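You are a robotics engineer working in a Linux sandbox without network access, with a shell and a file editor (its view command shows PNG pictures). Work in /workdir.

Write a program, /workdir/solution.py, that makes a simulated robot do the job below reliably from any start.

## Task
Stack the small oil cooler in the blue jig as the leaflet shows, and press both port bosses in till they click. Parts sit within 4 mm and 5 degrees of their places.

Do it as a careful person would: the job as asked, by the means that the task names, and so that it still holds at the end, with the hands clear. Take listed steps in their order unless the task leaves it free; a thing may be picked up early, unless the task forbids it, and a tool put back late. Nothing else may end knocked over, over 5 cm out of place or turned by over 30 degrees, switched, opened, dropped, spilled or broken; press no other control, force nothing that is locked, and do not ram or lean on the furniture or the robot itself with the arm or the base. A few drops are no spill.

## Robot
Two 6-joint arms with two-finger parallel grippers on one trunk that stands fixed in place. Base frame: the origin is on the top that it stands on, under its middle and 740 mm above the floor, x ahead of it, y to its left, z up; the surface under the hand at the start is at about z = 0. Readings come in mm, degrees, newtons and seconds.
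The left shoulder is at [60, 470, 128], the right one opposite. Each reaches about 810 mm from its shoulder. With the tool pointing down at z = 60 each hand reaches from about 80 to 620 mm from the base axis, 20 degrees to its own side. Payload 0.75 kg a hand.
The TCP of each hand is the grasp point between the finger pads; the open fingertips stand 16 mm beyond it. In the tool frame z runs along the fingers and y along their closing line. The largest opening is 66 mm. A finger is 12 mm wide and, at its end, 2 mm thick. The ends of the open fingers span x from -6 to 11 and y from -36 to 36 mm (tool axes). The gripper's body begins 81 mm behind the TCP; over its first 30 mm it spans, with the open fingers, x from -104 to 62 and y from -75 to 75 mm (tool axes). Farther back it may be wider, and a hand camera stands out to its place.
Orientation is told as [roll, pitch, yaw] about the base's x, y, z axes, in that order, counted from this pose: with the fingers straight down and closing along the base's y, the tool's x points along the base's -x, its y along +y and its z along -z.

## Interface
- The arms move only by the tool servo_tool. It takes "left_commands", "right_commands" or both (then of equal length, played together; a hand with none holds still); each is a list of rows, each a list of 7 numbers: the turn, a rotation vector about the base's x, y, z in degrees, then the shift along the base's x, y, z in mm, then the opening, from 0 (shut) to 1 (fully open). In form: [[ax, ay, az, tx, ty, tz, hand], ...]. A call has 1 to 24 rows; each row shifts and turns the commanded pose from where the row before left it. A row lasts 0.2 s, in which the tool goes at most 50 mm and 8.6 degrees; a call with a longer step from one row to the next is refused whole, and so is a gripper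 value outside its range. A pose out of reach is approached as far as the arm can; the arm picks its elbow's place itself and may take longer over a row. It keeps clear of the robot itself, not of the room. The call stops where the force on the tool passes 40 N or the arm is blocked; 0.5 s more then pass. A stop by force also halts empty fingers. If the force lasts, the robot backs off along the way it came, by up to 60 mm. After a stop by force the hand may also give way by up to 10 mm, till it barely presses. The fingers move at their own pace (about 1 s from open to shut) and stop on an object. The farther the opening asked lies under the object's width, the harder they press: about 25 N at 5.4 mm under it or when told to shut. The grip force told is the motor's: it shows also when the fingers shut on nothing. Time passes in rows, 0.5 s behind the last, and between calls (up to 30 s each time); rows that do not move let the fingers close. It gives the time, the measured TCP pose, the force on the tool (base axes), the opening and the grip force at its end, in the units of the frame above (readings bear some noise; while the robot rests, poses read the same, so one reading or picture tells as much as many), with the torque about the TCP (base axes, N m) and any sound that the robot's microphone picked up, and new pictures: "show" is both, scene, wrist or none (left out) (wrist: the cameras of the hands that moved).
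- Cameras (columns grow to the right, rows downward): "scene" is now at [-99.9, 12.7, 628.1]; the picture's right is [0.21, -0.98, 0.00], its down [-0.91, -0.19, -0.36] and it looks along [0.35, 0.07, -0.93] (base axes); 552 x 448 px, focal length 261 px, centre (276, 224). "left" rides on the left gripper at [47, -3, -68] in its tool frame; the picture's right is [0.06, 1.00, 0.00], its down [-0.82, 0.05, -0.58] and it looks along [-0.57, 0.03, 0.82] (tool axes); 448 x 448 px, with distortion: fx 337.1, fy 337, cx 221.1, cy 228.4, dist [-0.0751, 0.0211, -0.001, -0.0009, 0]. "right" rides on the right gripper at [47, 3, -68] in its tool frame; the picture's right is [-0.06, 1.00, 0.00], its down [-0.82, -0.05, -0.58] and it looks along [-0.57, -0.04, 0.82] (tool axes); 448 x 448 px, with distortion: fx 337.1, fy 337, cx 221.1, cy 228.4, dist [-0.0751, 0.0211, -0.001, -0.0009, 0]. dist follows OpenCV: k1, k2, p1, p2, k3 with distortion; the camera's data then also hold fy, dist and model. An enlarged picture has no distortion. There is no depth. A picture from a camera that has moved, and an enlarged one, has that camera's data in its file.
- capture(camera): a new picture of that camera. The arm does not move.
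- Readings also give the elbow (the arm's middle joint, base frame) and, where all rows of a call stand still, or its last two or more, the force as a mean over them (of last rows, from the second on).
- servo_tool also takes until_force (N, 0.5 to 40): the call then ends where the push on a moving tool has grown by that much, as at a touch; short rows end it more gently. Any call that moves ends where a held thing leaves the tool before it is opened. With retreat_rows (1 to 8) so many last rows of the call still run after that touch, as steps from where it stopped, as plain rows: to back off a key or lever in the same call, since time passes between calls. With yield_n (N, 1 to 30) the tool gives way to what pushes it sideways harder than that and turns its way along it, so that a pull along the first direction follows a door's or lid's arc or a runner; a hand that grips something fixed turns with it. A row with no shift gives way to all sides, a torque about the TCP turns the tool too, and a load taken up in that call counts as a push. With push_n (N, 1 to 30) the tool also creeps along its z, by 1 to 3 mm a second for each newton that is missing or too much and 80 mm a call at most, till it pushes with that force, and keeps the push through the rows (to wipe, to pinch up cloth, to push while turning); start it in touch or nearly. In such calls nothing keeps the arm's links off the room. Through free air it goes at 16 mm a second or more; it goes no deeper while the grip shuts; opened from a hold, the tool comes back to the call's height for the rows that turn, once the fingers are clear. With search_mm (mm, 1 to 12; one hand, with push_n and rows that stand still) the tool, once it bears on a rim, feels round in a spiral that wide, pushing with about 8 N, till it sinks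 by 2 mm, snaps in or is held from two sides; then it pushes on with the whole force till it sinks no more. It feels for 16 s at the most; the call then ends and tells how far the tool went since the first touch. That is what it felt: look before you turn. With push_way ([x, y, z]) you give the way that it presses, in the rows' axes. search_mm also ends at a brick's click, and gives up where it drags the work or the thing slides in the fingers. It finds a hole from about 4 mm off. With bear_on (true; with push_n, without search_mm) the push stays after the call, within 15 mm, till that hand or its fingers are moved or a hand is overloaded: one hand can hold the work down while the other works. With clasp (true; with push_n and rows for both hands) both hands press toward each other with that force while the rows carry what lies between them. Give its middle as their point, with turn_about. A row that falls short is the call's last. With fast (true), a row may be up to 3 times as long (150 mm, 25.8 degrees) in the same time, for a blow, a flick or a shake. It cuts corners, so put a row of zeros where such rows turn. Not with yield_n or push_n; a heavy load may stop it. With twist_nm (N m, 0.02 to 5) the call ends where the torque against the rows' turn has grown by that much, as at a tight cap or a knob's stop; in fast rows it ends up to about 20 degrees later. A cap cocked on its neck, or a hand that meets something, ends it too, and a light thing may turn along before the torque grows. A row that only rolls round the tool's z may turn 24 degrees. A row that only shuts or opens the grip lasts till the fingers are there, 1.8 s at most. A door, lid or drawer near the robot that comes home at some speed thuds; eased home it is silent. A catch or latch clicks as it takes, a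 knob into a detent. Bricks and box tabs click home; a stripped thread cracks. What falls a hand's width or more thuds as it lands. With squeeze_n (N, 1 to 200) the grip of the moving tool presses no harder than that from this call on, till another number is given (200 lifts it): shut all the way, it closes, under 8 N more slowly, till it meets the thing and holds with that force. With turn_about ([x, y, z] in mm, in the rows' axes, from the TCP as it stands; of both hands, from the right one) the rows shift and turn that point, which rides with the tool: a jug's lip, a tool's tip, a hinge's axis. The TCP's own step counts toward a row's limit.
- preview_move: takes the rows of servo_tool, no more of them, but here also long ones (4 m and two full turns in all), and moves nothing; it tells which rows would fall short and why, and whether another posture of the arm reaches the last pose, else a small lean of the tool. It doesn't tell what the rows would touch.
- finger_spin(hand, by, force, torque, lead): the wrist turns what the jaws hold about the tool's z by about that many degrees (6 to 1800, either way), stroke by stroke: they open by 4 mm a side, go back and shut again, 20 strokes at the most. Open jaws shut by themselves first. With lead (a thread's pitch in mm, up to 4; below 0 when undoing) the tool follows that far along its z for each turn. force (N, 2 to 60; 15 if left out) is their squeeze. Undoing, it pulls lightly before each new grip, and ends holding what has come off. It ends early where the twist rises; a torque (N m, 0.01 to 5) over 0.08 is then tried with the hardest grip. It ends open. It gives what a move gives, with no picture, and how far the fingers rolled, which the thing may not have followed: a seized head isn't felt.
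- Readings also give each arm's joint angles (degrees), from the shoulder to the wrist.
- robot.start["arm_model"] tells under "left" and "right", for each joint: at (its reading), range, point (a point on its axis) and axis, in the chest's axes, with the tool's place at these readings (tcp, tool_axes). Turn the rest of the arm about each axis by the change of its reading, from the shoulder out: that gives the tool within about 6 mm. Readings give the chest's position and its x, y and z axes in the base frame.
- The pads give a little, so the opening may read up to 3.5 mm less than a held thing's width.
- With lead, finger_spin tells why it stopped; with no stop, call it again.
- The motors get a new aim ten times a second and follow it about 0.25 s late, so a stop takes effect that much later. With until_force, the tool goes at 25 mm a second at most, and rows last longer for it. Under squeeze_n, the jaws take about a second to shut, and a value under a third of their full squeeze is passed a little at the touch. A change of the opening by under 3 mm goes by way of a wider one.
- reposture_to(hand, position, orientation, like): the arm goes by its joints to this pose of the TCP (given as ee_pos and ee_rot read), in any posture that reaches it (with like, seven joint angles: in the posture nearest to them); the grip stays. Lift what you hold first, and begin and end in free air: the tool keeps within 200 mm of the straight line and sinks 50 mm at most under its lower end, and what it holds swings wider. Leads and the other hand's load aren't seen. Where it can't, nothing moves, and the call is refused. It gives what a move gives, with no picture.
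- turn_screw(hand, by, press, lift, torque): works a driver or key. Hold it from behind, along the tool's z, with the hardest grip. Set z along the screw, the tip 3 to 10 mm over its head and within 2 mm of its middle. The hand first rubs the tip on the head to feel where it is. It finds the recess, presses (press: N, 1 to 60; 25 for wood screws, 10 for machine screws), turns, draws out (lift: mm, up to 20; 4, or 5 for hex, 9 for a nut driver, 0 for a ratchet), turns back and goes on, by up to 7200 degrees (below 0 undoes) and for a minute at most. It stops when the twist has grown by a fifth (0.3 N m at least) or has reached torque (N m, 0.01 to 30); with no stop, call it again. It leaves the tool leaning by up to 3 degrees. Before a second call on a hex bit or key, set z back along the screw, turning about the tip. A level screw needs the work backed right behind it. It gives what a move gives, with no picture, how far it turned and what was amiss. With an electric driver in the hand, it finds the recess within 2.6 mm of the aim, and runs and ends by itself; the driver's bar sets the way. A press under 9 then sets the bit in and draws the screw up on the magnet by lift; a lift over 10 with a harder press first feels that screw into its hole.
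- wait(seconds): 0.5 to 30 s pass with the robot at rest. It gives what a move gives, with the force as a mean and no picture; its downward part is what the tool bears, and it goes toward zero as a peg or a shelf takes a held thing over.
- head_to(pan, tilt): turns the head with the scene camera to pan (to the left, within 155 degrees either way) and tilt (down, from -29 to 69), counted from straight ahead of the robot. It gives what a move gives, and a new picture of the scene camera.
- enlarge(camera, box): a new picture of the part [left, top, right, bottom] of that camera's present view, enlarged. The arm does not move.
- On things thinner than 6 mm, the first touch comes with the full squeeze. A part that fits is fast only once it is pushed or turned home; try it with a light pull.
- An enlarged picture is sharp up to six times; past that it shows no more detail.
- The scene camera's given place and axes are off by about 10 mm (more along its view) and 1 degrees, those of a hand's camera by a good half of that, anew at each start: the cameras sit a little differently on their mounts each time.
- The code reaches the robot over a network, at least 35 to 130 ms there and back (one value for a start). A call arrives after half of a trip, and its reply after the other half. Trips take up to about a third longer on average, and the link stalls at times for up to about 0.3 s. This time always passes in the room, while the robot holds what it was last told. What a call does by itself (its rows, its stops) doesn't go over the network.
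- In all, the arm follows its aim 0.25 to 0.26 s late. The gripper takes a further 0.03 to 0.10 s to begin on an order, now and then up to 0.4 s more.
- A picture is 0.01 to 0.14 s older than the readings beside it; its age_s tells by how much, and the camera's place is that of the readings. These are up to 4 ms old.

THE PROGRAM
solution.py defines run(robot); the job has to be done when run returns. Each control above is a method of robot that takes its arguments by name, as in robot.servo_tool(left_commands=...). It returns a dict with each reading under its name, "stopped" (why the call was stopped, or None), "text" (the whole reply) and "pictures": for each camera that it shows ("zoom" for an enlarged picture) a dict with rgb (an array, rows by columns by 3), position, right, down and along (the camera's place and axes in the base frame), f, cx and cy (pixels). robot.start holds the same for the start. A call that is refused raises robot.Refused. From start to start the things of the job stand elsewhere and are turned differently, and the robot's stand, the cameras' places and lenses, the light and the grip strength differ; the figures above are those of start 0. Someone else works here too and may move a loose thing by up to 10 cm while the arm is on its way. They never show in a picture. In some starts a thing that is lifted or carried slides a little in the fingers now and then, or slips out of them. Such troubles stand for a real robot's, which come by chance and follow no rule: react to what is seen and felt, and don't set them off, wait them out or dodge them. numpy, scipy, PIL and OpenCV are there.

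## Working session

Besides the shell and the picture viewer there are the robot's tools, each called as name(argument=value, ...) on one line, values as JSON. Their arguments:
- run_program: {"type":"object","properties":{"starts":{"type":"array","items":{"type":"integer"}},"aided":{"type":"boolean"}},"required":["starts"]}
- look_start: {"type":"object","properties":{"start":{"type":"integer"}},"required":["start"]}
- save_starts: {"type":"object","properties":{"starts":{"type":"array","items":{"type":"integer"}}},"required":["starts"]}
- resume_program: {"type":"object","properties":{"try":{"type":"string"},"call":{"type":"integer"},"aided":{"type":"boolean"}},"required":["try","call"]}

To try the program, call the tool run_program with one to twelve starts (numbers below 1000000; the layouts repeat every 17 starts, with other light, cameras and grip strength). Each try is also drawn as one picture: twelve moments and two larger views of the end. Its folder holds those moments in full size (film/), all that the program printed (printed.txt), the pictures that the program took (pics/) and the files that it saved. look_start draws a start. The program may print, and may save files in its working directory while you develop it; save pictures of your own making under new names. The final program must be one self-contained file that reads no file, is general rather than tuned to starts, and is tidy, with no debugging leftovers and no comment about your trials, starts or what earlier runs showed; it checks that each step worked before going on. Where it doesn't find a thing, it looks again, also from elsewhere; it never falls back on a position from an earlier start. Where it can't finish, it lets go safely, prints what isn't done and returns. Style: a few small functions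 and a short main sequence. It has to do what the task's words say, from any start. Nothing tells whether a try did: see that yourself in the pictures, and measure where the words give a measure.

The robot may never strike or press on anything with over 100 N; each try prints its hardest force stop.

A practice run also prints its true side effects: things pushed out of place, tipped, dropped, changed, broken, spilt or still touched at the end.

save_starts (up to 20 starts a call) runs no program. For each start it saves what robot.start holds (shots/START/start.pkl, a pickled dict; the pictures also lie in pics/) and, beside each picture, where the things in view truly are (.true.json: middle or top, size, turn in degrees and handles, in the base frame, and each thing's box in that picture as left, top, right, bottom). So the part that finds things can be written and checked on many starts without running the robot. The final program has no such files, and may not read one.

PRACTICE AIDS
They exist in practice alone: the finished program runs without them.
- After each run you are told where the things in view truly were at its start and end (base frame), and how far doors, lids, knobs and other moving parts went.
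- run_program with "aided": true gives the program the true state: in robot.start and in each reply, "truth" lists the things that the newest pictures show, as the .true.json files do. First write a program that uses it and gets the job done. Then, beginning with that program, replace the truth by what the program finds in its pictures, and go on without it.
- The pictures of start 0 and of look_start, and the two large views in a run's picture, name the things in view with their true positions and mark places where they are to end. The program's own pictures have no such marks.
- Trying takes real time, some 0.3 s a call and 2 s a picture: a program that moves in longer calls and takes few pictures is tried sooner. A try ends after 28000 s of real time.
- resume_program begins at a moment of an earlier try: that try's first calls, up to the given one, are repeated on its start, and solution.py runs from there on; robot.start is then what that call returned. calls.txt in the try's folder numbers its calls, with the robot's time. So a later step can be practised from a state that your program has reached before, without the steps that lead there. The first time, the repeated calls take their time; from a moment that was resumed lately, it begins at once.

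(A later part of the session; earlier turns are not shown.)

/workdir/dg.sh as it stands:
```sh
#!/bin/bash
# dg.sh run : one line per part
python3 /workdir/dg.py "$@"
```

run_program(starts=[1,7,12,13,16,5], aided=true)

```text
start 1: the program ran to its end; ended at 1583 s after 1108 calls; force stops 0; side effects: none; picture: runs/028_start1/film.png
truly, at the start (base frame, mm): lower tank middle [185.0, 330.0, 15.0], turned 83.0 degrees; flat tube middle [315.0, 312.0, 64.0], turned -97.0 degrees; flat tube middle [311.0, 282.0, 64.0], turned -97.0 degrees; flat tube middle [308.0, 252.0, 64.0], turned -97.0 degrees; flat tube middle [304.0, 223.0, 64.0], turned -97.0 degrees; flat tube middle [301.0, 193.0, 64.0], turned -97.0 degrees; flat tube middle [298.0, 163.0, 64.0], turned -97.0 degrees; side plate middle [318.0, 340.0, 64.0], turned -97.0 degrees; side plate middle [294.0, 131.0, 64.0], turned -97.0 degrees; fin strip middle [312.0, -209.0, 46.0], turned -92.0 degrees; fin strip middle [311.0, -239.0, 46.0], turned -92.0 degrees; fin strip middle [310.0, -269.0, 46.0], turned -92.0 degrees; fin strip middle [308.0, -299.0, 46.0], turned -92.0 degrees; fin strip middle [307.0, -329.0, 46.0], turned -92.0 degrees; fin strip middle [306.0, -359.0, 46.0], turned -92.0 degrees; fin strip middle [305.0, -389.0, 46.0], turned -92.0 degrees
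truly, at the end (base frame, mm): lower tank middle [169.0, -1.0, 25.0], turned -90.0 degrees; flat tube middle [169.0, 47.0, 76.0], turned -90.0 degrees; flat tube middle [169.0, 28.0, 76.0], turned -90.0 degrees; flat tube middle [169.0, 9.0, 76.0], turned -90.0 degrees; flat tube middle [169.0, -10.0, 76.0], turned -90.0 degrees; flat tube middle [169.0, -29.0, 76.0], turned -90.0 degrees; flat tube middle [170.0, -49.0, 76.0], turned -90.0 degrees; side plate middle [169.0, 64.0, 76.0], turned -90.0 degrees; side plate middle [170.0, -66.0, 76.0], turned -90.0 degrees; fin strip middle [169.0, 56.0, 80.0], turned 90.0 degrees; fin strip middle [169.0, 37.0, 80.0], turned -90.0 degrees; fin strip middle [169.0, 18.0, 80.0], turned -90.0 degrees; fin strip middle [168.0, -1.0, 80.0], turned -90.0 degrees; fin strip middle [169.0, -20.0, 80.0], turned -90.0 degrees; fin strip middle [168.0, -39.0, 80.0], turned -90.0 degrees; fin strip middle [169.0, -58.0, 80.0], turned -90.0 degrees
Not finished: the boss 2 is nowhere to be seen. Not in place: boss 2.

start 7: the program ran to its end; ended at 1074 s after 742 calls; force stops 0; side effects: none; picture: runs/028_start7/film.png
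truly, at the start (base frame, mm): lower tank middle [16.0, 249.0, 15.0], turned -105.0 degrees; flat tube middle [241.0, 416.0, 64.0], turned -85.0 degrees; flat tube middle [244.0, 386.0, 64.0], turned -85.0 degrees; flat tube middle [247.0, 356.0, 64.0], turned -85.0 degrees; flat tube middle [250.0, 326.0, 64.0], turned -85.0 degrees; flat tube middle [253.0, 296.0, 64.0], turned -85.0 degrees; flat tube middle [255.0, 266.0, 64.0], turned -85.0 degrees; side plate middle [238.0, 447.0, 64.0], turned -85.0 degrees; side plate middle [258.0, 234.0, 64.0], turned -85.0 degrees; fin strip middle [299.0, -74.0, 46.0], turned -98.0 degrees; fin strip middle [294.0, -103.0, 46.0], turned -98.0 degrees; fin strip middle [290.0, -133.0, 46.0], turned -98.0 degrees; fin strip middle [286.0, -163.0, 46.0], turned -98.0 degrees; fin strip middle [282.0, -192.0, 46.0], turned -98.0 degrees; fin strip middle [277.0, -222.0, 46.0], turned -98.0 degrees; fin strip middle [273.0, -252.0, 46.0], turned -98.0 degrees
truly, at the end (base frame, mm): lower tank middle [170.0, 49.0, 25.0], turned -90.0 degrees; flat tube middle [170.0, 97.0, 76.0], turned -90.0 degrees; flat tube middle [170.0, 21.0, 76.0], turned -90.0 degrees; flat tube middle [169.0, 2.0, 76.0], turned -90.0 degrees; side plate middle [170.0, -15.0, 76.0], turned -90.0 degrees; fin strip middle [170.0, 107.0, 80.0], turned -90.0 degrees; fin strip middle [170.0, 68.0, 80.0], turned -90.0 degrees; fin strip middle [170.0, 49.0, 80.0], turned -90.0 degrees; fin strip middle [169.0, 30.0, 80.0], turned -90.0 degrees; fin strip middle [170.0, 11.0, 80.0], turned -90.0 degrees; fin strip middle [169.0, -8.0, 80.0], turned -90.0 degrees; fin strip middle [169.0, 87.0, 80.0], turned 90.0 degrees; header plate middle [169.0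, 50.0, 127.0], turned 90.0 degrees; upper tank middle [169.0, 49.0, 144.0], turned -90.0 degrees; port boss middle [169.0, 97.0, 166.0], turned -164.0 degrees; port boss middle [170.0, 1.0, 166.0], turned -89.0 degrees
The cooler is stacked, and both bosses have clicked in.

start 12: the program ran to its end; ended at 1101 s after 756 calls; force stops 0; side effects: none; picture: runs/028_start12/film.png
truly, at the start (base frame, mm): lower tank middle [272.0, -16.0, 15.0], turned 89.0 degrees; flat tube middle [243.0, 397.0, 64.0], turned -99.0 degrees; flat tube middle [239.0, 367.0, 64.0], turned -99.0 degrees; flat tube middle [234.0, 338.0, 64.0], turned -99.0 degrees; flat tube middle [230.0, 308.0, 64.0], turned -99.0 degrees; flat tube middle [225.0, 279.0, 64.0], turned -99.0 degrees; flat tube middle [220.0, 249.0, 64.0], turned -99.0 degrees; side plate middle [248.0, 425.0, 64.0], turned -99.0 degrees; side plate middle [216.0, 217.0, 64.0], turned -99.0 degrees; fin strip middle [270.0, -162.0, 46.0], turned -105.0 degrees; fin strip middle [262.0, -191.0, 46.0], turned -105.0 degrees; fin strip middle [254.0, -220.0, 46.0], turned -105.0 degrees; fin strip middle [247.0, -249.0, 46.0], turned -105.0 degrees; fin strip middle [239.0, -278.0, 46.0], turned -105.0 degrees; fin strip middle [231.0, -307.0, 46.0], turned -105.0 degrees; fin strip middle [223.0, -336.0, 46.0], turned -105.0 degrees
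truly, at the end (base frame, mm): lower tank middle [170.0, 1.0, 25.0], turned 90.0 degrees; flat tube middle [169.0, 29.0, 76.0], turned -90.0 degrees; flat tube middle [169.0, 10.0, 76.0], turned -90.0 degrees; flat tube middle [169.0, -9.0, 76.0], turned -90.0 degrees; flat tube middle [170.0, -28.0, 76.0], turned -90.0 degrees; flat tube middle [169.0, -47.0, 76.0], turned -90.0 degrees; side plate middle [169.0, -64.0, 76.0], turned -90.0 degrees; fin strip middle [171.0, 58.0, 80.0], turned -90.0 degrees; fin strip middle [170.0, 39.0, 80.0], turned -90.0 degrees; fin strip middle [170.0, 19.0, 80.0], turned -90.0 degrees; fin strip middle [170.0, 0.0, 80.0], turned -90.0 degrees; fin strip middle [169.0, -18.0, 80.0], turned -90.0 degrees; fin strip middle [169.0, -37.0, 80.0], turned -90.0 degrees; fin strip middle [170.0, -56.0, 80.0], turned -90.0 degrees; header plate middle [170.0, 0.0, 127.0], turned -90.0 degrees; upper tank middle [170.0, -1.0, 144.0], turned 90.0 degrees
The cooler is stacked, and both bosses have clicked in.

start 13: the program ran to its end; ended at 1403 s after 962 calls; force stops 0; side effects: none; picture: runs/028_start13/film.png
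truly, at the start (base frame, mm): lower tank middle [47.0, 171.0, 15.0], turned -78.0 degrees; flat tube middle [174.0, 221.0, 64.0], turned -60.0 degrees; flat tube middle [189.0, 195.0, 64.0], turned -60.0 degrees; flat tube middle [204.0, 169.0, 64.0], turned -60.0 degrees; flat tube middle [219.0, 143.0, 64.0], turned -60.0 degrees; flat tube middle [234.0, 117.0, 64.0], turned -60.0 degrees; flat tube middle [249.0, 91.0, 64.0], turned -60.0 degrees; side plate middle [160.0, 245.0, 64.0], turned -60.0 degrees; side plate middle [265.0, 63.0, 64.0], turned -60.0 degrees; fin strip middle [225.0, -254.0, 46.0], turned -85.0 degrees; fin strip middle [227.0, -284.0, 46.0], turned -85.0 degrees; fin strip middle [230.0, -313.0, 46.0], turned -85.0 degrees; fin strip middle [232.0, -343.0, 46.0], turned -85.0 degrees; fin strip middle [235.0, -373.0, 46.0], turned -85.0 degrees; fin strip middle [237.0, -403.0, 46.0], turned -85.0 degrees; fin strip middle [240.0, -433.0, 46.0], turned -85.0 degrees
truly, at the end (base frame, mm): lower tank middle [120.0, -50.0, 25.0], turned -90.0 degrees; flat tube middle [120.0, -79.0, 76.0], turned -90.0 degrees; flat tube middle [120.0, -60.0, 76.0], turned -90.0 degrees; flat tube middle [120.0, -3.0, 76.0], turned -90.0 degrees; flat tube middle [120.0, -22.0, 76.0], turned -90.0 degrees; flat tube middle [120.0, -41.0, 76.0], turned -90.0 degrees; flat tube middle [120.0, -98.0, 76.0], turned -90.0 degrees; side plate middle [120.0, 14.0, 76.0], turned -90.0 degrees; side plate middle [120.0, -115.0, 76.0], turned -90.0 degrees; fin strip middle [120.0, 7.0, 80.0], turned -90.0 degrees; fin strip middle [120.0, -12.0, 80.0], turned -90.0 degrees; fin strip middle [121.0, -31.0, 80.0], turned -90.0 degrees; fin strip middle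 [120.0, -50.0, 80.0], turned -90.0 degrees; fin strip middle [120.0, -69.0, 80.0], turned -90.0 degrees; fin strip middle [120.0, -88.0, 80.0], turned -90.0 degrees; fin strip middle [118.0, -107.0, 80.0], turned -90.0 degrees
Not finished: the boss 2 is nowhere to be seen. Not in place: boss 1, boss 2.

start 16: the program ran to its end; ended at 1131 s after 788 calls; force stops 0; side effects: none; picture: runs/028_start16/film.png
truly, at the start (base frame, mm): lower tank middle [77.0, 314.0, 15.0], turned -45.0 degrees; flat tube middle [237.0, 316.0, 64.0], turned -95.0 degrees; flat tube middle [234.0, 286.0, 64.0], turned -95.0 degrees; flat tube middle [231.0, 256.0, 64.0], turned -95.0 degrees; flat tube middle [229.0, 226.0, 64.0], turned -95.0 degrees; flat tube middle [226.0, 196.0, 64.0], turned -95.0 degrees; flat tube middle [223.0, 166.0, 64.0], turned -95.0 degrees; side plate middle [239.0, 344.0, 64.0], turned -95.0 degrees; side plate middle [220.0, 134.0, 64.0], turned -95.0 degrees; fin strip middle [304.0, -136.0, 46.0], turned -106.0 degrees; fin strip middle [295.0, -165.0, 46.0], turned -106.0 degrees; fin strip middle [287.0, -194.0, 46.0], turned -106.0 degrees; fin strip middle [278.0, -223.0, 46.0], turned -106.0 degrees; fin strip middle [270.0, -251.0, 46.0], turned -106.0 degrees; fin strip middle [261.0, -280.0, 46.0], turned -106.0 degrees; fin strip middle [253.0, -309.0, 46.0], turned -106.0 degrees
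truly, at the end (base frame, mm): lower tank middle [170.0, -50.0, 25.0], turned 90.0 degrees; flat tube middle [170.0, -98.0, 76.0], turned -90.0 degrees; flat tube middle [170.0, -79.0, 76.0], turned -90.0 degrees; flat tube middle [170.0, -3.0, 76.0], turned -90.0 degrees; flat tube middle [170.0, -22.0, 76.0], turned -90.0 degrees; flat tube middle [170.0, -41.0, 76.0], turned -90.0 degrees; flat tube middle [170.0, -60.0, 76.0], turned -90.0 degrees; side plate middle [170.0, 14.0, 76.0], turned -90.0 degrees; side plate middle [170.0, -115.0, 76.0], turned -90.0 degrees; fin strip middle [169.0, 7.0, 80.0], turned -90.0 degrees; fin strip middle [170.0, -12.0, 80.0], turned -90.0 degrees; fin strip middle [168.0, -31.0, 80.0], turned -90.0 degrees; fin strip middle [169.0, -50.0, 80.0], turned -90.0 degrees; fin strip middle [169.0, -69.0, 80.0], turned -90.0 degrees; fin strip middle [170.0, -89.0, 80.0], turned -90.0 degrees; fin strip middle [169.0, -108.0, 80.0], turned -90.0 degrees
The cooler is stacked, and both bosses have clicked in.

start 5: the program ran to its end; ended at 1071 s after 734 calls; force stops 0; side effects: none; picture: runs/028_start5/film.png
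truly, at the start (base frame, mm): lower tank middle [19.0, 176.0, 15.0], turned -94.0 degrees; flat tube middle [246.0, 346.0, 64.0], turned -90.0 degrees; flat tube middle [245.0, 316.0, 64.0], turned -90.0 degrees; flat tube middle [245.0, 286.0, 64.0], turned -90.0 degrees; flat tube middle [245.0, 256.0, 64.0], turned -90.0 degrees; flat tube middle [245.0, 226.0, 64.0], turned -90.0 degrees; flat tube middle [245.0, 196.0, 64.0], turned -90.0 degrees; side plate middle [246.0, 374.0, 64.0], turned -90.0 degrees; side plate middle [245.0, 164.0, 64.0], turned -90.0 degrees; fin strip middle [244.0, -212.0, 46.0], turned -70.0 degrees; fin strip middle [254.0, -240.0, 46.0], turned -70.0 degrees; fin strip middle [264.0, -268.0, 46.0], turned -70.0 degrees; fin strip middle [275.0, -296.0, 46.0], turned -70.0 degrees; fin strip middle [285.0, -324.0, 46.0], turned -70.0 degrees; fin strip middle [296.0, -352.0, 46.0], turned -70.0 degrees; fin strip middle [306.0, -381.0, 46.0], turned -70.0 degrees
truly, at the end (base frame, mm): lower tank middle [170.0, -1.0, 25.0], turned -90.0 degrees; flat tube middle [170.0, 47.0, 76.0], turned -90.0 degrees; flat tube middle [170.0, 28.0, 76.0], turned -90.0 degrees; flat tube middle [170.0, 9.0, 76.0], turned -90.0 degrees; flat tube middle [170.0, -10.0, 76.0], turned -90.0 degrees; flat tube middle [170.0, -29.0, 76.0], turned -90.0 degrees; flat tube middle [170.0, -48.0, 76.0], turned -90.0 degrees; side plate middle [170.0, -65.0, 76.0], turned -90.0 degrees; fin strip middle [170.0, 37.0, 80.0], turned -90.0 degrees; fin strip middle [169.0, 18.0, 80.0], turned -90.0 degrees; fin strip middle [170.0, -1.0, 80.0], turned -90.0 degrees; fin strip middle [169.0, -19.0, 80.0], turned -90.0 degrees; fin strip middle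 [169.0, -39.0, 80.0], turned -90.0 degrees; fin strip middle [170.0, -58.0, 80.0], turned -90.0 degrees; fin strip middle [170.0, 56.0, 80.0], turned -90.0 degrees; header plate middle [170.0, -1.0, 127.0], turned -90.0 degrees
The cooler is stacked, and both bosses have clicked in.
```

```bash
cd /workdir; ./dg.sh 028
```

```text
028_start1 lowerL10 tube1L10 tube2L10 tube3L10 tube4L0 tube5L0 tube6L0 side1L20 side2L0 fin7R-10x2 fin6R10<1.00 -2.1 1.0> fin5R10<1.00 -1.7 0.7> fin4R10 fin3R0 fin2R0 fin1R0 headerR0 upperR0 boss1L10x3 
   !!759 trouble the left arm does not reach 
   778 recovered [array([194.3, 178.3,  -0. ]), array([ 87.7, 351.8,  -0. ])] boss1L10x3<1.00 2.5 -0.5> snap boss2L-20 
   !!864 stopped in row 10 (left hand): the held thing left the tool; the commanded pose is now the measured one 
   !!864 trouble the left arm did not get there: stopped in row 10 (left hand): the held thing left the tool; the comma 
   !!924 trouble the boss 2 is nowhere to be seen 
   !!983 trouble the boss 2 is nowhere to be seen 
   !!1042 trouble the boss 2 is nowhere to be seen 
   !!1101 trouble the boss 2 is nowhere to be seen 1108 cpu 151
028_start5 lowerL0 tube1L10 tube2L10 tube3L10 tube4L0 tube5L0 tube6L0 side1L20 side2L0 fin1R-20 fin7R10 fin6R10 fin5R0 fin4R0 fin3R0 fin2R0 headerR-10 upperR20 boss1L10 
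   !!639 trouble the left hand does not see the boss 1 where it was 
   651 recovered [array([ 17.5, 168.7,  -0. ]), array([267.2,  74.7,  -0. ])] boss1L10 snap boss2L-10 snap 727 ALL DONE 734 cpu 111
028_start7 asideLboss2-20 
   !!41 trouble the left hand does not see the boss 2 where it was 
   48 recovered [array([  8.7, 254.9,  75.5]), array([ 148.4, -251.9,   83.5]), array([  27.3, -158.4,  122.6]), array([52.6, 99.3, -0. ]), array([318.3, 148.8,  -0. ])] lowerL0 tube1L0<1.00 -2.0 -0.3> tube2L0 tube3L0 tube4L0 tube5L0 tube6L0 side1L10 side2L0 fin7L30 fin1R-20 fin6R20<1.00 -2.2 0.3> fin5R10x2 fin4R10<1.00 -2.1 1.1> fin3R10<1.00 -1.7 0.5> fin2R0 headerR10 upperR10 boss2L0 snap boss1L10 snap 735 ALL DONE 742 cpu 128
028_start12 lowerL0 tube1L10 tube2L10 tube3L10 tube4L0 tube5L0 tube6L0 side1L20 side2L0 fin7R20 fin6R10 fin5R10 fin4R10 fin3R0 fin2R0 fin1R0 headerR0 upperR0x2 boss1L-10 snap boss2L0 snap 749 ALL DONE 756 cpu 110
028_start13 lowerL0 
   !!45 trouble the left hand does not see the lower tank where it was 
   53 recovered [array([ 62.5, 258.6, 102. ]), array([ 100.6, -281.4,   35.8]), array([ -26.1, -209. ,   90. ]), array([ -5.5, 302.3,  -0. ]), array([-56.5, 128.6,  -0. ])] lowerL0 tube1L10 tube6L20 tube5L20 tube2L10 tube3L10 tube4L0 side1R30 side2L0 fin7R10 fin6R0 fin5R0 fin4R0 fin3R0 fin2R0 fin1R0 headerR-10 upperR0 boss2L20 
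   !!682 stopped in row 10 (left hand): the held thing left the tool; the commanded pose is now the measured one 
   !!682 trouble the left arm did not get there: stopped in row 10 (left hand): the held thing left the tool; the comma 
   !!751 trouble the boss 2 is nowhere to be seen 
   !!819 trouble the boss 2 is nowhere to be seen 
   !!887 trouble the boss 2 is nowhere to be seen 
   !!955 trouble the boss 2 is nowhere to be seen 962 cpu 156
028_start16 lowerL10 tube6L20 tube5L20 tube1L20 tube2L10 tube3L10 tube4L10 side1L30 side2L0 fin7R10 fin6R0 fin5R0 fin4R0 fin3R0 fin2R0 fin1R0 headerR0 upperR0 boss2L20x2 
   !!666 trouble the left arm does not reach 
   685 recovered [array([ 23.4, 164.6,  -0. ]), array([362.5, 281.4,  -0. ])] boss2L20x2<1.00 2.0 0.2> snap boss1L0<1.00 2.0 0.2> snap 781 ALL DONE 788 cpu 122
```

View /workdir/runs/028_start1/film.png

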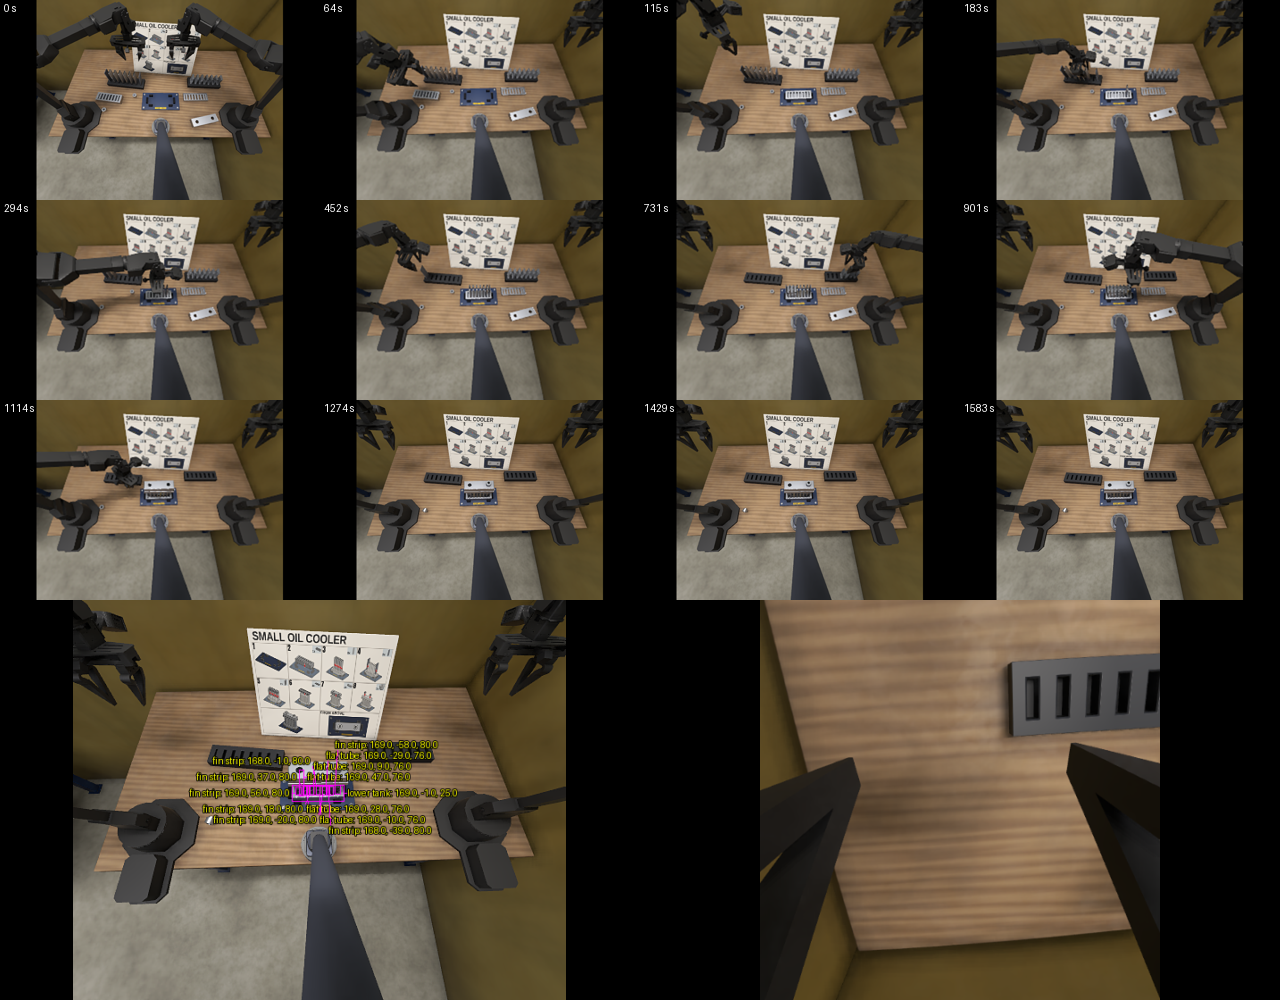

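```bash
cd /workdir; awk '/== boss/{p=1} p' runs/028_start1/log.txt | cut -c1-210 | grep -v '^[0-9]* scan' | head -150
```

```text
705 == boss 1 left 10.0 [ 0.  0. 17.] 0 200 178.00068969231992
711   fit210 visit 0.92 [-0.3  2.7 11.  -0.2  0.  -0. ] 
715   fit211 fit_group 0.83 [ 2.2 -0.1 -6.7  0.  -0.3  0. ] [0.8 0.2 1.5 0.9 0.9 2. ]
721 gripped t 1058.1 gap 25.7 F [0.1, -0.4, -0.1] fix [ 1.6  6.7 -2.6] [ 0.4  3.1 -0.3] 
722 lifted t 1060.8 gap 25.7 F [-0.2, 1.1, -2.1] fix [ 1.6  6.7 -2.6] [ 0.4  3.1 -0.3] 
723   fit212 see_held 0.83 [ 1.9 -0.2 -1.9  0.1  0.5  0. ] [0.8 0.2 0.9 0.9 1.6 1. ]
727   fit213 see_held 0.86 [ 0.3  0.  -0.3  0.   0.   0. ] [0.5 0.2 0.6 0.5 0.9 0.5]
732   fit214 see_held 0.83 [ 0.2  0.  -0.2  0.   0.   0. ] [0.6 0.2 0.7 0.5 0.9 0.5]
732   fit215 fit_group 0.89 [-1.4 -3.7 -1.7 -0.1  0.  -0.1] [0.7 0.6 1.5 1.2 1.2 1.1]
732 first t 1072.5 gap 25.7 F [-1.6, 6.1, -2.3] err [22.1  2.3  2.5  0.   0.1 -0.1] fix [7.9 9.1 3.2] [ 0.2  2.8 -0. ] 
736   fit216 see_held 0.85 [ 0.1  0.  -0.2  0.  -0.   0. ] [0.5 0.2 0.6 0.5 0.9 0.5]
736   fit217 fit_group 0.72 [-0.1 -0.3  1.2  0.1  0.1 -0.1] [0.7 0.4 0.8 0.4 0.4 0.4]
736 hover t 1076.6 gap 25.7 F [0.8, -6.6, 0.7] err [-0.2  0.4 -0.9 -0.1 -0.1  0.2] fix [8.5 9.6 2. ] [0.2 2.7 0.1] 
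737 lowered 7.5 t 1078.5 gap 25.7 F [0.0, 0.5, 0.0] err [-0.8 -1.2 10.6  0.1 -0.1 -0.1] fix [8.5 9.6 2. ] [0.2 2.7 0.1] 
741 lowered 0 t 1085.0 gap 25.7 F [0.2, -1.6, 2.5] err [ 1.6 -0.9  6.7 -0.1 -1.1 -0.1] fix [8.5 9.6 2. ] [0.2 2.7 0.1] 
742 lowered -5 t 1086.8 gap 25.5 F [1.9, -6.0, 12.6] err [ 2.7 -1.6  4.8 -0.3 -1.4 -0.2] fix [8.5 9.6 2. ] [0.2 2.7 0.1] 
745   fit218 see_held 0.73 [-0.3 -0.   0.6  0.1 -1.1  0. ] [0.5 0.2 0.7 0.5 0.9 0.5]
745   fit219 see_held 0.82 [ 0.3 -0.1  0.3 -0.  -6.3  1. ] [0.7 0.4 1.1 0.9 2.  6.4]
745   fit220 fit_group 0.89 [ 1.4 -0.2 -1.1 -0.  -0.1  0.1] [0.6 0.6 1.6 1.2 1.2 1.1]
745 first t 1088.8 gap 25.4 F [0.2, 0.8, 0.5] err [21.7 -1.3  4.1 -0.2 -6.4  0.6] fix [ 8.2 10.7  3.1] [ 0.3  2.8 -0.1] 
751   fit221 see_held 0.84 [ 0.  -0.  -0.   0.  -0.3 -0. ] [0.5 0.2 0.7 0.5 0.9 0.5]
751   fit222 fit_group 0.76 [-0.6  0.5  0.5  0.1  0.  -0.1] [0.6 0.4 0.8 0.4 0.4 0.4]
751 hover t 1096.0 gap 25.3 F [-1.0, 3.9, -2.0] err [ 0.5 -0.7  1.   0.2 -0.3  0.2] fix [ 8.1 10.2  2.6] [ 0.3  2.7 -0. ] 
752 lowered 7.5 t 1098.0 gap 25.3 F [-0.5, 3.4, -0.7] err [ 0.4  0.   7.2 -0.2 -0.2  0.2] fix [ 8.1 10.2  2.6] [ 0.3  2.7 -0. ] 
753 lowered 0 t 1100.1 gap 25.3 F [0.3, 1.2, 4.0] err [ 1.4 -0.2  6.8 -0.1 -1.  -0.2] fix [ 8.1 10.2  2.6] [ 0.3  2.7 -0. ] 
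754 lowered -5 t 1101.9 gap 25.3 F [-1.1, 3.7, 7.3] err [ 1.1 -0.9  3.5 -0.5 -1.1 -0.1] fix [ 8.1 10.2  2.6] [ 0.3  2.7 -0. ] 
755 lowered -9 t 1103.7 gap 25.3 F [1.0, -5.0, 14.3] err [ 1.6 -0.9  3.  -0.3 -1.5 -0.2] fix [ 8.1 10.2  2.6] [ 0.3  2.7 -0. ] 
756 lowered -13 t 1105.8 gap 25.3 F [0.9, -4.8, 16.9] err [ 1.8 -0.7  2.8 -0.5 -1.9 -0.1] fix [ 8.1 10.2  2.6] [ 0.3  2.7 -0. ] 
759   fit223 see_held 0.5 [-0.8  0.  -0.3 -0.  -0.3 -0. ] [0.5 0.3 0.8 0.5 0.9 0.5]
759   fit224 see_held 0.65 [-0.4  0.   1.6  0.  -9.4 -0.3] [0.6 0.4 1.3 1.  2.8 6.9]
759   fit225 see_held 0.62 [-2.8 -0.1  4.4  0.1 -4.  -0. ] [0.9 0.3 1.6 1.  2.2 2.9]
759   fit226 fit_group 0.89 [ 1.7  0.5 -1.2  0.  -0.1 -0.3] [0.5 0.7 1.5 1.2 1.2 0.9]
759 first t 1107.8 gap 25.3 F [-1.9, 9.3, -3.4] err [22.7 -1.9  6.  -0.2 -9.3 -0.2] fix [ 7.3 11.5  3.5] [0.4 2.8 0.3] 
759 !! trouble the left arm does not reach
763 lowered 14 t 1118.1 gap 25.3 F [-0.4, 0.9, 0.7] err [ 0.2  1.4 18.8 -0.3 -0.8 -0.3] fix [ 1.6  6.7 -2.6] [ 0.4  3.1 -0.3] 
766 lowered 10 t 1122.6 gap 25.3 F [-1.4, 2.1, -1.0] err [ 0.3 -0.  10.8 -0.2 -0.3  0.2] fix [ 1.6  6.7 -2.6] [ 0.4  3.1 -0.3] 
767 lowered 7 t 1124.1 gap 25.3 F [0.2, -2.8, 1.2] err [ 0.6 -0.3  9.2 -0.1 -0.4  0. ] fix [ 1.6  6.7 -2.6] [ 0.4  3.1 -0.3] 
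768 lowered 4 t 1125.7 gap 25.3 F [0.1, -0.8, -0.5] err [ 0.1  0.2  5.4 -0.1 -0.4  0. ] fix [ 1.6  6.7 -2.6] [ 0.4  3.1 -0.3] 
769 lowered 1 t 1127.5 gap 25.3 F [0.2, 1.1, 0.6] err [ 1.1 -0.2  2.6 -0.2 -0.4  0.2] fix [ 1.6  6.7 -2.6] [ 0.4  3.1 -0.3] 
770 lowered -2 t 1129.0 gap 25.3 F [-1.3, 1.3, -0.5] err [ 0.2 -0.1 -0.9 -0.1 -0.3 -0.1] fix [ 1.6  6.7 -2.6] [ 0.4  3.1 -0.3] 
771 lowered -5 t 1130.4 gap 25.3 F [0.3, 0.6, 9.3] err [ 1.6 -0.6 -1.5 -0.3 -0.7  0. ] fix [ 1.6  6.7 -2.6] [ 0.4  3.1 -0.3] 
778 recovered [array([194.3, 178.3,  -0. ]), array([ 87.7, 351.8,  -0. ])]
780 == boss 1 left 10.0 [ 0.  0. 17.] 0 200 178.00068969231992
784   fit227 visit 0.92 [ 0.5  6.  12.  -0.1 -0.3  0. ] 
788   fit228 fit_group 0.81 [ 3.   0.1 -6.2  0.  -0.3  0. ] [0.8 0.2 1.5 0.9 0.9 2. ]
791 gripped t 1161.5 gap 25.2 F [-0.2, 0.3, 0.1] fix [ 2.7  6.5 -2.1] [0.7 3.4 0.2] 
792 lifted t 1164.1 gap 25.2 F [0.4, -1.3, -0.7] fix [ 2.7  6.5 -2.1] [0.7 3.4 0.2] 
793   fit229 see_held 0.83 [ 1.4  0.8 -1.6  0.1  0.5  0. ] [0.8 0.2 0.9 0.9 1.6 1. ]
796   fit230 see_held 0.84 [ 0.2  0.1 -0.3  0.   0.1  0. ] [0.5 0.2 0.6 0.5 0.9 0.5]
801   fit231 see_held 0.83 [ 0.2  0.  -0.2  0.   0.   0. ] [0.6 0.2 0.7 0.5 0.9 0.5]
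801   fit232 fit_group 0.89 [ 0.1 -0.7 -0.1  0.  -0.   0.1] [0.7 0.6 1.5 1.2 1.2 1.1]
801 first t 1174.8 gap 25.2 F [2.0, -7.1, 2.7] err [23.5 -1.3 -0.7 -0.1 -0.  -0.4] fix [ 8.1 11.9  3.6] [0.4 2.8 0.3] 
807   fit233 see_held 0.85 [ 0.1  0.  -0.1  0.   0.   0. ] [0.5 0.2 0.6 0.5 0.9 0.5]
807   fit234 fit_group 0.71 [-0.3 -0.3  1.1  0.1  0.1 -0. ] [0.6 0.4 0.8 0.4 0.4 0.4]
807 hover t 1181.5 gap 25.2 F [-1.1, 3.7, -2.4] err [-0.1  0.4 -0.   0.3 -0.4 -0.1] fix [ 8.7 12.1  2.4] [0.5 2.7 0.3] 
808 lowered 7.5 t 1183.2 gap 25.2 F [0.1, -5.2, 2.4] err [ 0.5 -1.6  8.  -0.1 -0.1 -0.1] fix [ 8.7 12.1  2.4] [0.5 2.7 0.3] 
812 lowered 0 t 1189.3 gap 25.2 F [1.0, -6.8, 5.0] err [ 0.5 -2.3  7.2 -0.3 -1.  -0.1] fix [ 8.7 12.1  2.4] [0.5 2.7 0.3] 
813 lowered -5 t 1191.1 gap 25.2 F [-0.2, 1.3, 9.6] err [ 1.5 -2.2  6.8 -0.3 -1.7 -0.1] fix [ 8.7 12.1  2.4] [0.5 2.7 0.3] 
816   fit235 see_held 0.85 [ 0.2  0.  -0.  -0.  -0.   0. ] [0.6 0.2 0.6 0.5 0.9 0.5]
816   fit236 fit_group 0.89 [ 0.1  0.7 -0.9  0.  -0.   0.1] [0.7 0.6 1.6 1.2 1.2 1.1]
816 first t 1193.2 gap 25.2 F [-2.0, 10.5, -4.3] err [21.  -0.5  5.2 -0.1 -0.1 -0.3] fix [ 8.2 11.9  3.3] [0.6 2.7 0.2] 
821   fit237 see_held 0.85 [ 0.  0. -0.  0. -0.  0.] [0.5 0.2 0.6 0.5 0.9 0.5]
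821   fit238 fit_group 0.65 [-0.4 -0.5  1.1  0.1  0.1 -0.1] [0.7 0.4 0.8 0.4 0.4 0.4]
821 hover t 1198.7 gap 25.2 F [-0.1, 2.0, -2.7] err [-0.3  0.3 -1.9  0.1 -0.1  0.1] fix [ 9.1 12.1  2.2] [0.6 2.7 0.3] 
822 lowered 7.5 t 1200.4 gap 25.2 F [-0.3, 1.3, -0.4] err [-0.3  0.3 10.9  0.1 -0.   0.1] fix [ 9.1 12.1  2.2] [0.6 2.7 0.3] 
826 lowered 0 t 1207.0 gap 25.2 F [0.8, -7.8, 3.8] err [ 2.4 -0.9  6.8 -0.3 -1.   0.1] fix [ 9.1 12.1  2.2] [0.6 2.7 0.3] 
827 lowered -5 t 1208.8 gap 25.2 F [0.5, -1.8, 7.7] err [ 4.1 -1.7  5.8 -0.3 -1.5 -0.2] fix [ 9.1 12.1  2.2] [0.6 2.7 0.3] 
830   fit239 see_held 0.85 [ 0.  -0.   0.1 -0.  -0.4 -0. ] [0.5 0.2 0.7 0.5 0.9 0.5]
830   fit240 fit_group 0.89 [ 0.3  0.3 -1.2 -0.  -0.   0. ] [0.7 0.6 1.6 1.2 1.2 1.1]
830 first t 1210.7 gap 25.2 F [-1.2, 0.0, -0.1] err [21.8 -2.4  4.2 -0.1 -0.5 -0.1] fix [ 8.8 12.1  3.5] [0.6 2.7 0.2] 
838   fit241 see_held 0.84 [-0.   0.   0.  -0.  -0.3  0. ] [0.5 0.2 0.7 0.5 0.9 0.5]
838   fit242 fit_group 0.72 [-0.1 -0.6  1.3  0.1  0.1 -0.1] [0.7 0.4 0.8 0.4 0.4 0.4]
838 hover t 1220.1 gap 25.2 F [1.2, -2.0, 0.8] err [ 0.3  0.5  0.3 -0.1 -0.4 -0. ] fix [ 9.6 12.7  2.2] [0.7 2.6 0.3] 
839 lowered 7.5 t 1221.8 gap 25.2 F [-0.7, 2.5, -0.6] err [-0.8  1.   8.8  0.2 -0.1  0. ] fix [ 9.6 12.7  2.2] [0.7 2.6 0.3] 
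843 !! heard: snap
843 lowered 0 t 1227.5 gap 25.2 F [2.2, -7.7, 5.9] err [ 1.   0.   1.   0.1 -0.1 -0.1] fix [ 9.6 12.7  2.2] [0.7 2.6 0.3] snap
848   fit243 shows 0.89 [ 2.5 -0.5  0.   0.   0.1 -0. ] [0.5 0.5 0.5 0.5 0.9 1. ]
848 boss 1 placed 1 [ 2.5 -0.5  0.   0.   0.1 -0. ]
848 checkpoint 19
850 == boss 2 left -20.0 [ 0.  0. 17.] 0 260 196.00068969231992
854   fit244 visit 0.89 [-6.3 13.4 12.9  0.3 -0.2  0. ] 
858   fit245 fit_group 0.82 [ 4.   1.2 -5.1  0.  -0.2  0.1] [0.3 0.3 1.8 1.  0.9 1.8]
862 gripped t 1256.3 gap 25.2 F [0.6, -3.2, -0.5] fix [-1.8  6.1 -5.6] [1.  2.9 0.3] snap
864 !! stopped in row 10 (left hand): the held thing left the tool; the commanded pose is now the measured one
864 !! trouble the left arm did not get there: stopped in row 10 (left hand): the held thing left the tool; the commanded pose is now the measured one
924 !! trouble the boss 2 is nowhere to be seen
983 !! trouble the boss 2 is nowhere to be seen
1042 !! trouble the boss 2 is nowhere to be seen
1101 !! trouble the boss 2 is nowhere to be seen
1108 cpu 151
```

```bash
cd /workdir; grep -l "search_mm" -r src* runs/*/calls.txt runs/*/solution.py tmp/*.py 2>/dev/null | head -20; ls runs | tr '\n' ' ' | cut -c1-1500; ls runs/028_start1; cat res.sh; cat src/x_res.py src/x_exp.py src/x_ctl.py
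```

```text
003_start1 004_start1 005_start1 005_start18 006_start0 006_start10 006_start11 006_start12 006_start2 006_start3 006_start4 006_start5 006_start6 006_start7 006_start8 006_start9 007_start1 007_start13 007_start14 007_start15 007_start16 008_start1 008_start8 009_start1 009_start8 010_start8 011_start1 012_start1 012_start14 013_start0 013_start14 014_start15 014_start16 014_start9 015_start15 016_start14 016_start15 017_start14 017_start15 017_start2 017_start8 018_start8 019_start8 020_start8 021_start8 022_start8 023_start8 024_start8 025_start2 026_start2 026_start4 026_start7 026_start8 027_start1 027_start12 027_start13 027_start14 027_start15 027_start16 027_start7 027_start9 028_start1 028_start12 028_start13 028_start16 028_start5 028_start7 
calls.txt
film
film.png
fits
log.pkl
log.txt
pics
printed.txt
solution.py
state
#!/bin/bash
# res.sh run first last
cd /workdir; python3 build.py x_res x_dbg; echo "RUN,FIRST,LAST='$1',$2,$3" >> solution.py; grep "checkpoint $2\$" runs/$1/log.txt

def run(robot):
    bench, hands = restore(RUN, FIRST)
    for h in hands:
        if not hasattr(h,'lens'): h.lens=robot.capture(camera=h.side)['pictures'][h.side]
    for i, step in enumerate(steps(bench)):
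        if i < FIRST: continue
        if i == LAST: break
        checkpoint(bench, hands, i)
        fit_in(bench, hands, *step)

def run(robot):
    bench, hands = restore('017_start2', 0)
    for h in hands: h.lens=robot.capture(camera=h.side)['pictures'][h.side]
    h=hands[1]; f=bench.fins[0]
    if bench.fins[6].pose[1,3]<f.pose[1,3]: f=bench.fins[6]
    h.work_at(f.rack); accept(h, f.rack, *go_and_see(bench, h, f.rack, yaw_of(f.pose)))
    note(twist(f.pose),h.shift)
    for pitch in (0,10,20,30,-10,-20):
        grasp=pose(0,0,73,ry=-pitch)@DOWN@pose(*-PAD)
        for turn in (0,180):
            tool=f.pose@pose(rz=turn)@grasp
            note(pitch,turn,[robot_allows(h,sweep([h.joints,h.joints_for(raised(tool,130)),h.joints_for(pose(dx)@tool)],30)) for dx in (20,10,0,-10,-20,-30)])
    tool=raised(f.pose@pose(0,0,73)@DOWN@pose(*-PAD),20)
    travel(bench,h,raised(tool,100)); h.move(tool)
    bench.zoom(cloud((-40,300),(-560,-380),(0,200)))
    l=hands[0]; 
    travel(bench,l,pose(150,60,200)@pose(rz=90)@pose(ry=-35)@DOWN); l.view()

import sys; sys.path.insert(0,'/workdir')
from explib import Log
np.set_printoptions(precision=2,suppress=True,linewidth=200)
def run(robot):
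    rb=Log(robot); L=Arm(rb,'left'); R=Arm(rb,'right'); L.trace=[]
    L.move(pose(220,200,250)@DOWN)
    R.move(pose(220,-170,260,0,0,90)@pose(ry=-55)@DOWN,show='wrist')
    L.opening=8; L.move(pose(220,200,250,0,0,90)@DOWN); rb.capture(camera='right')
    L.opening=60; L.move(pose(220,200,250,0,0,-90)@DOWN); rb.capture(camera='right')
    L.move(pose(220,200,250)@DOWN)
    R.move(pose(320,-450,250)@DOWN)
    for p in([78,30,28],[60,60,28],[90,356,28],[160,420,28],[-48,309,28],[-57,126,28],[-18,101,28],[42,-259,40],[118,-45,140],[183,-109,140]):
        s=''
        for yaw in range(-180,180,30):
            d=offset(L.aim,pose(*p,0,0,yaw)@DOWN); up=np.array([0,0,100,0,0,0])
            r=rb.preview_move(left_commands=[[*map(float,np.roll(d+up,3)),.6],[*map(float,np.roll(-up,3)),.6]])
            s+=' %d:%s'%(yaw,'ok' if 'short' not in r['text'] else 'X')
        print(p,s)
    print(r); rb.save()
```

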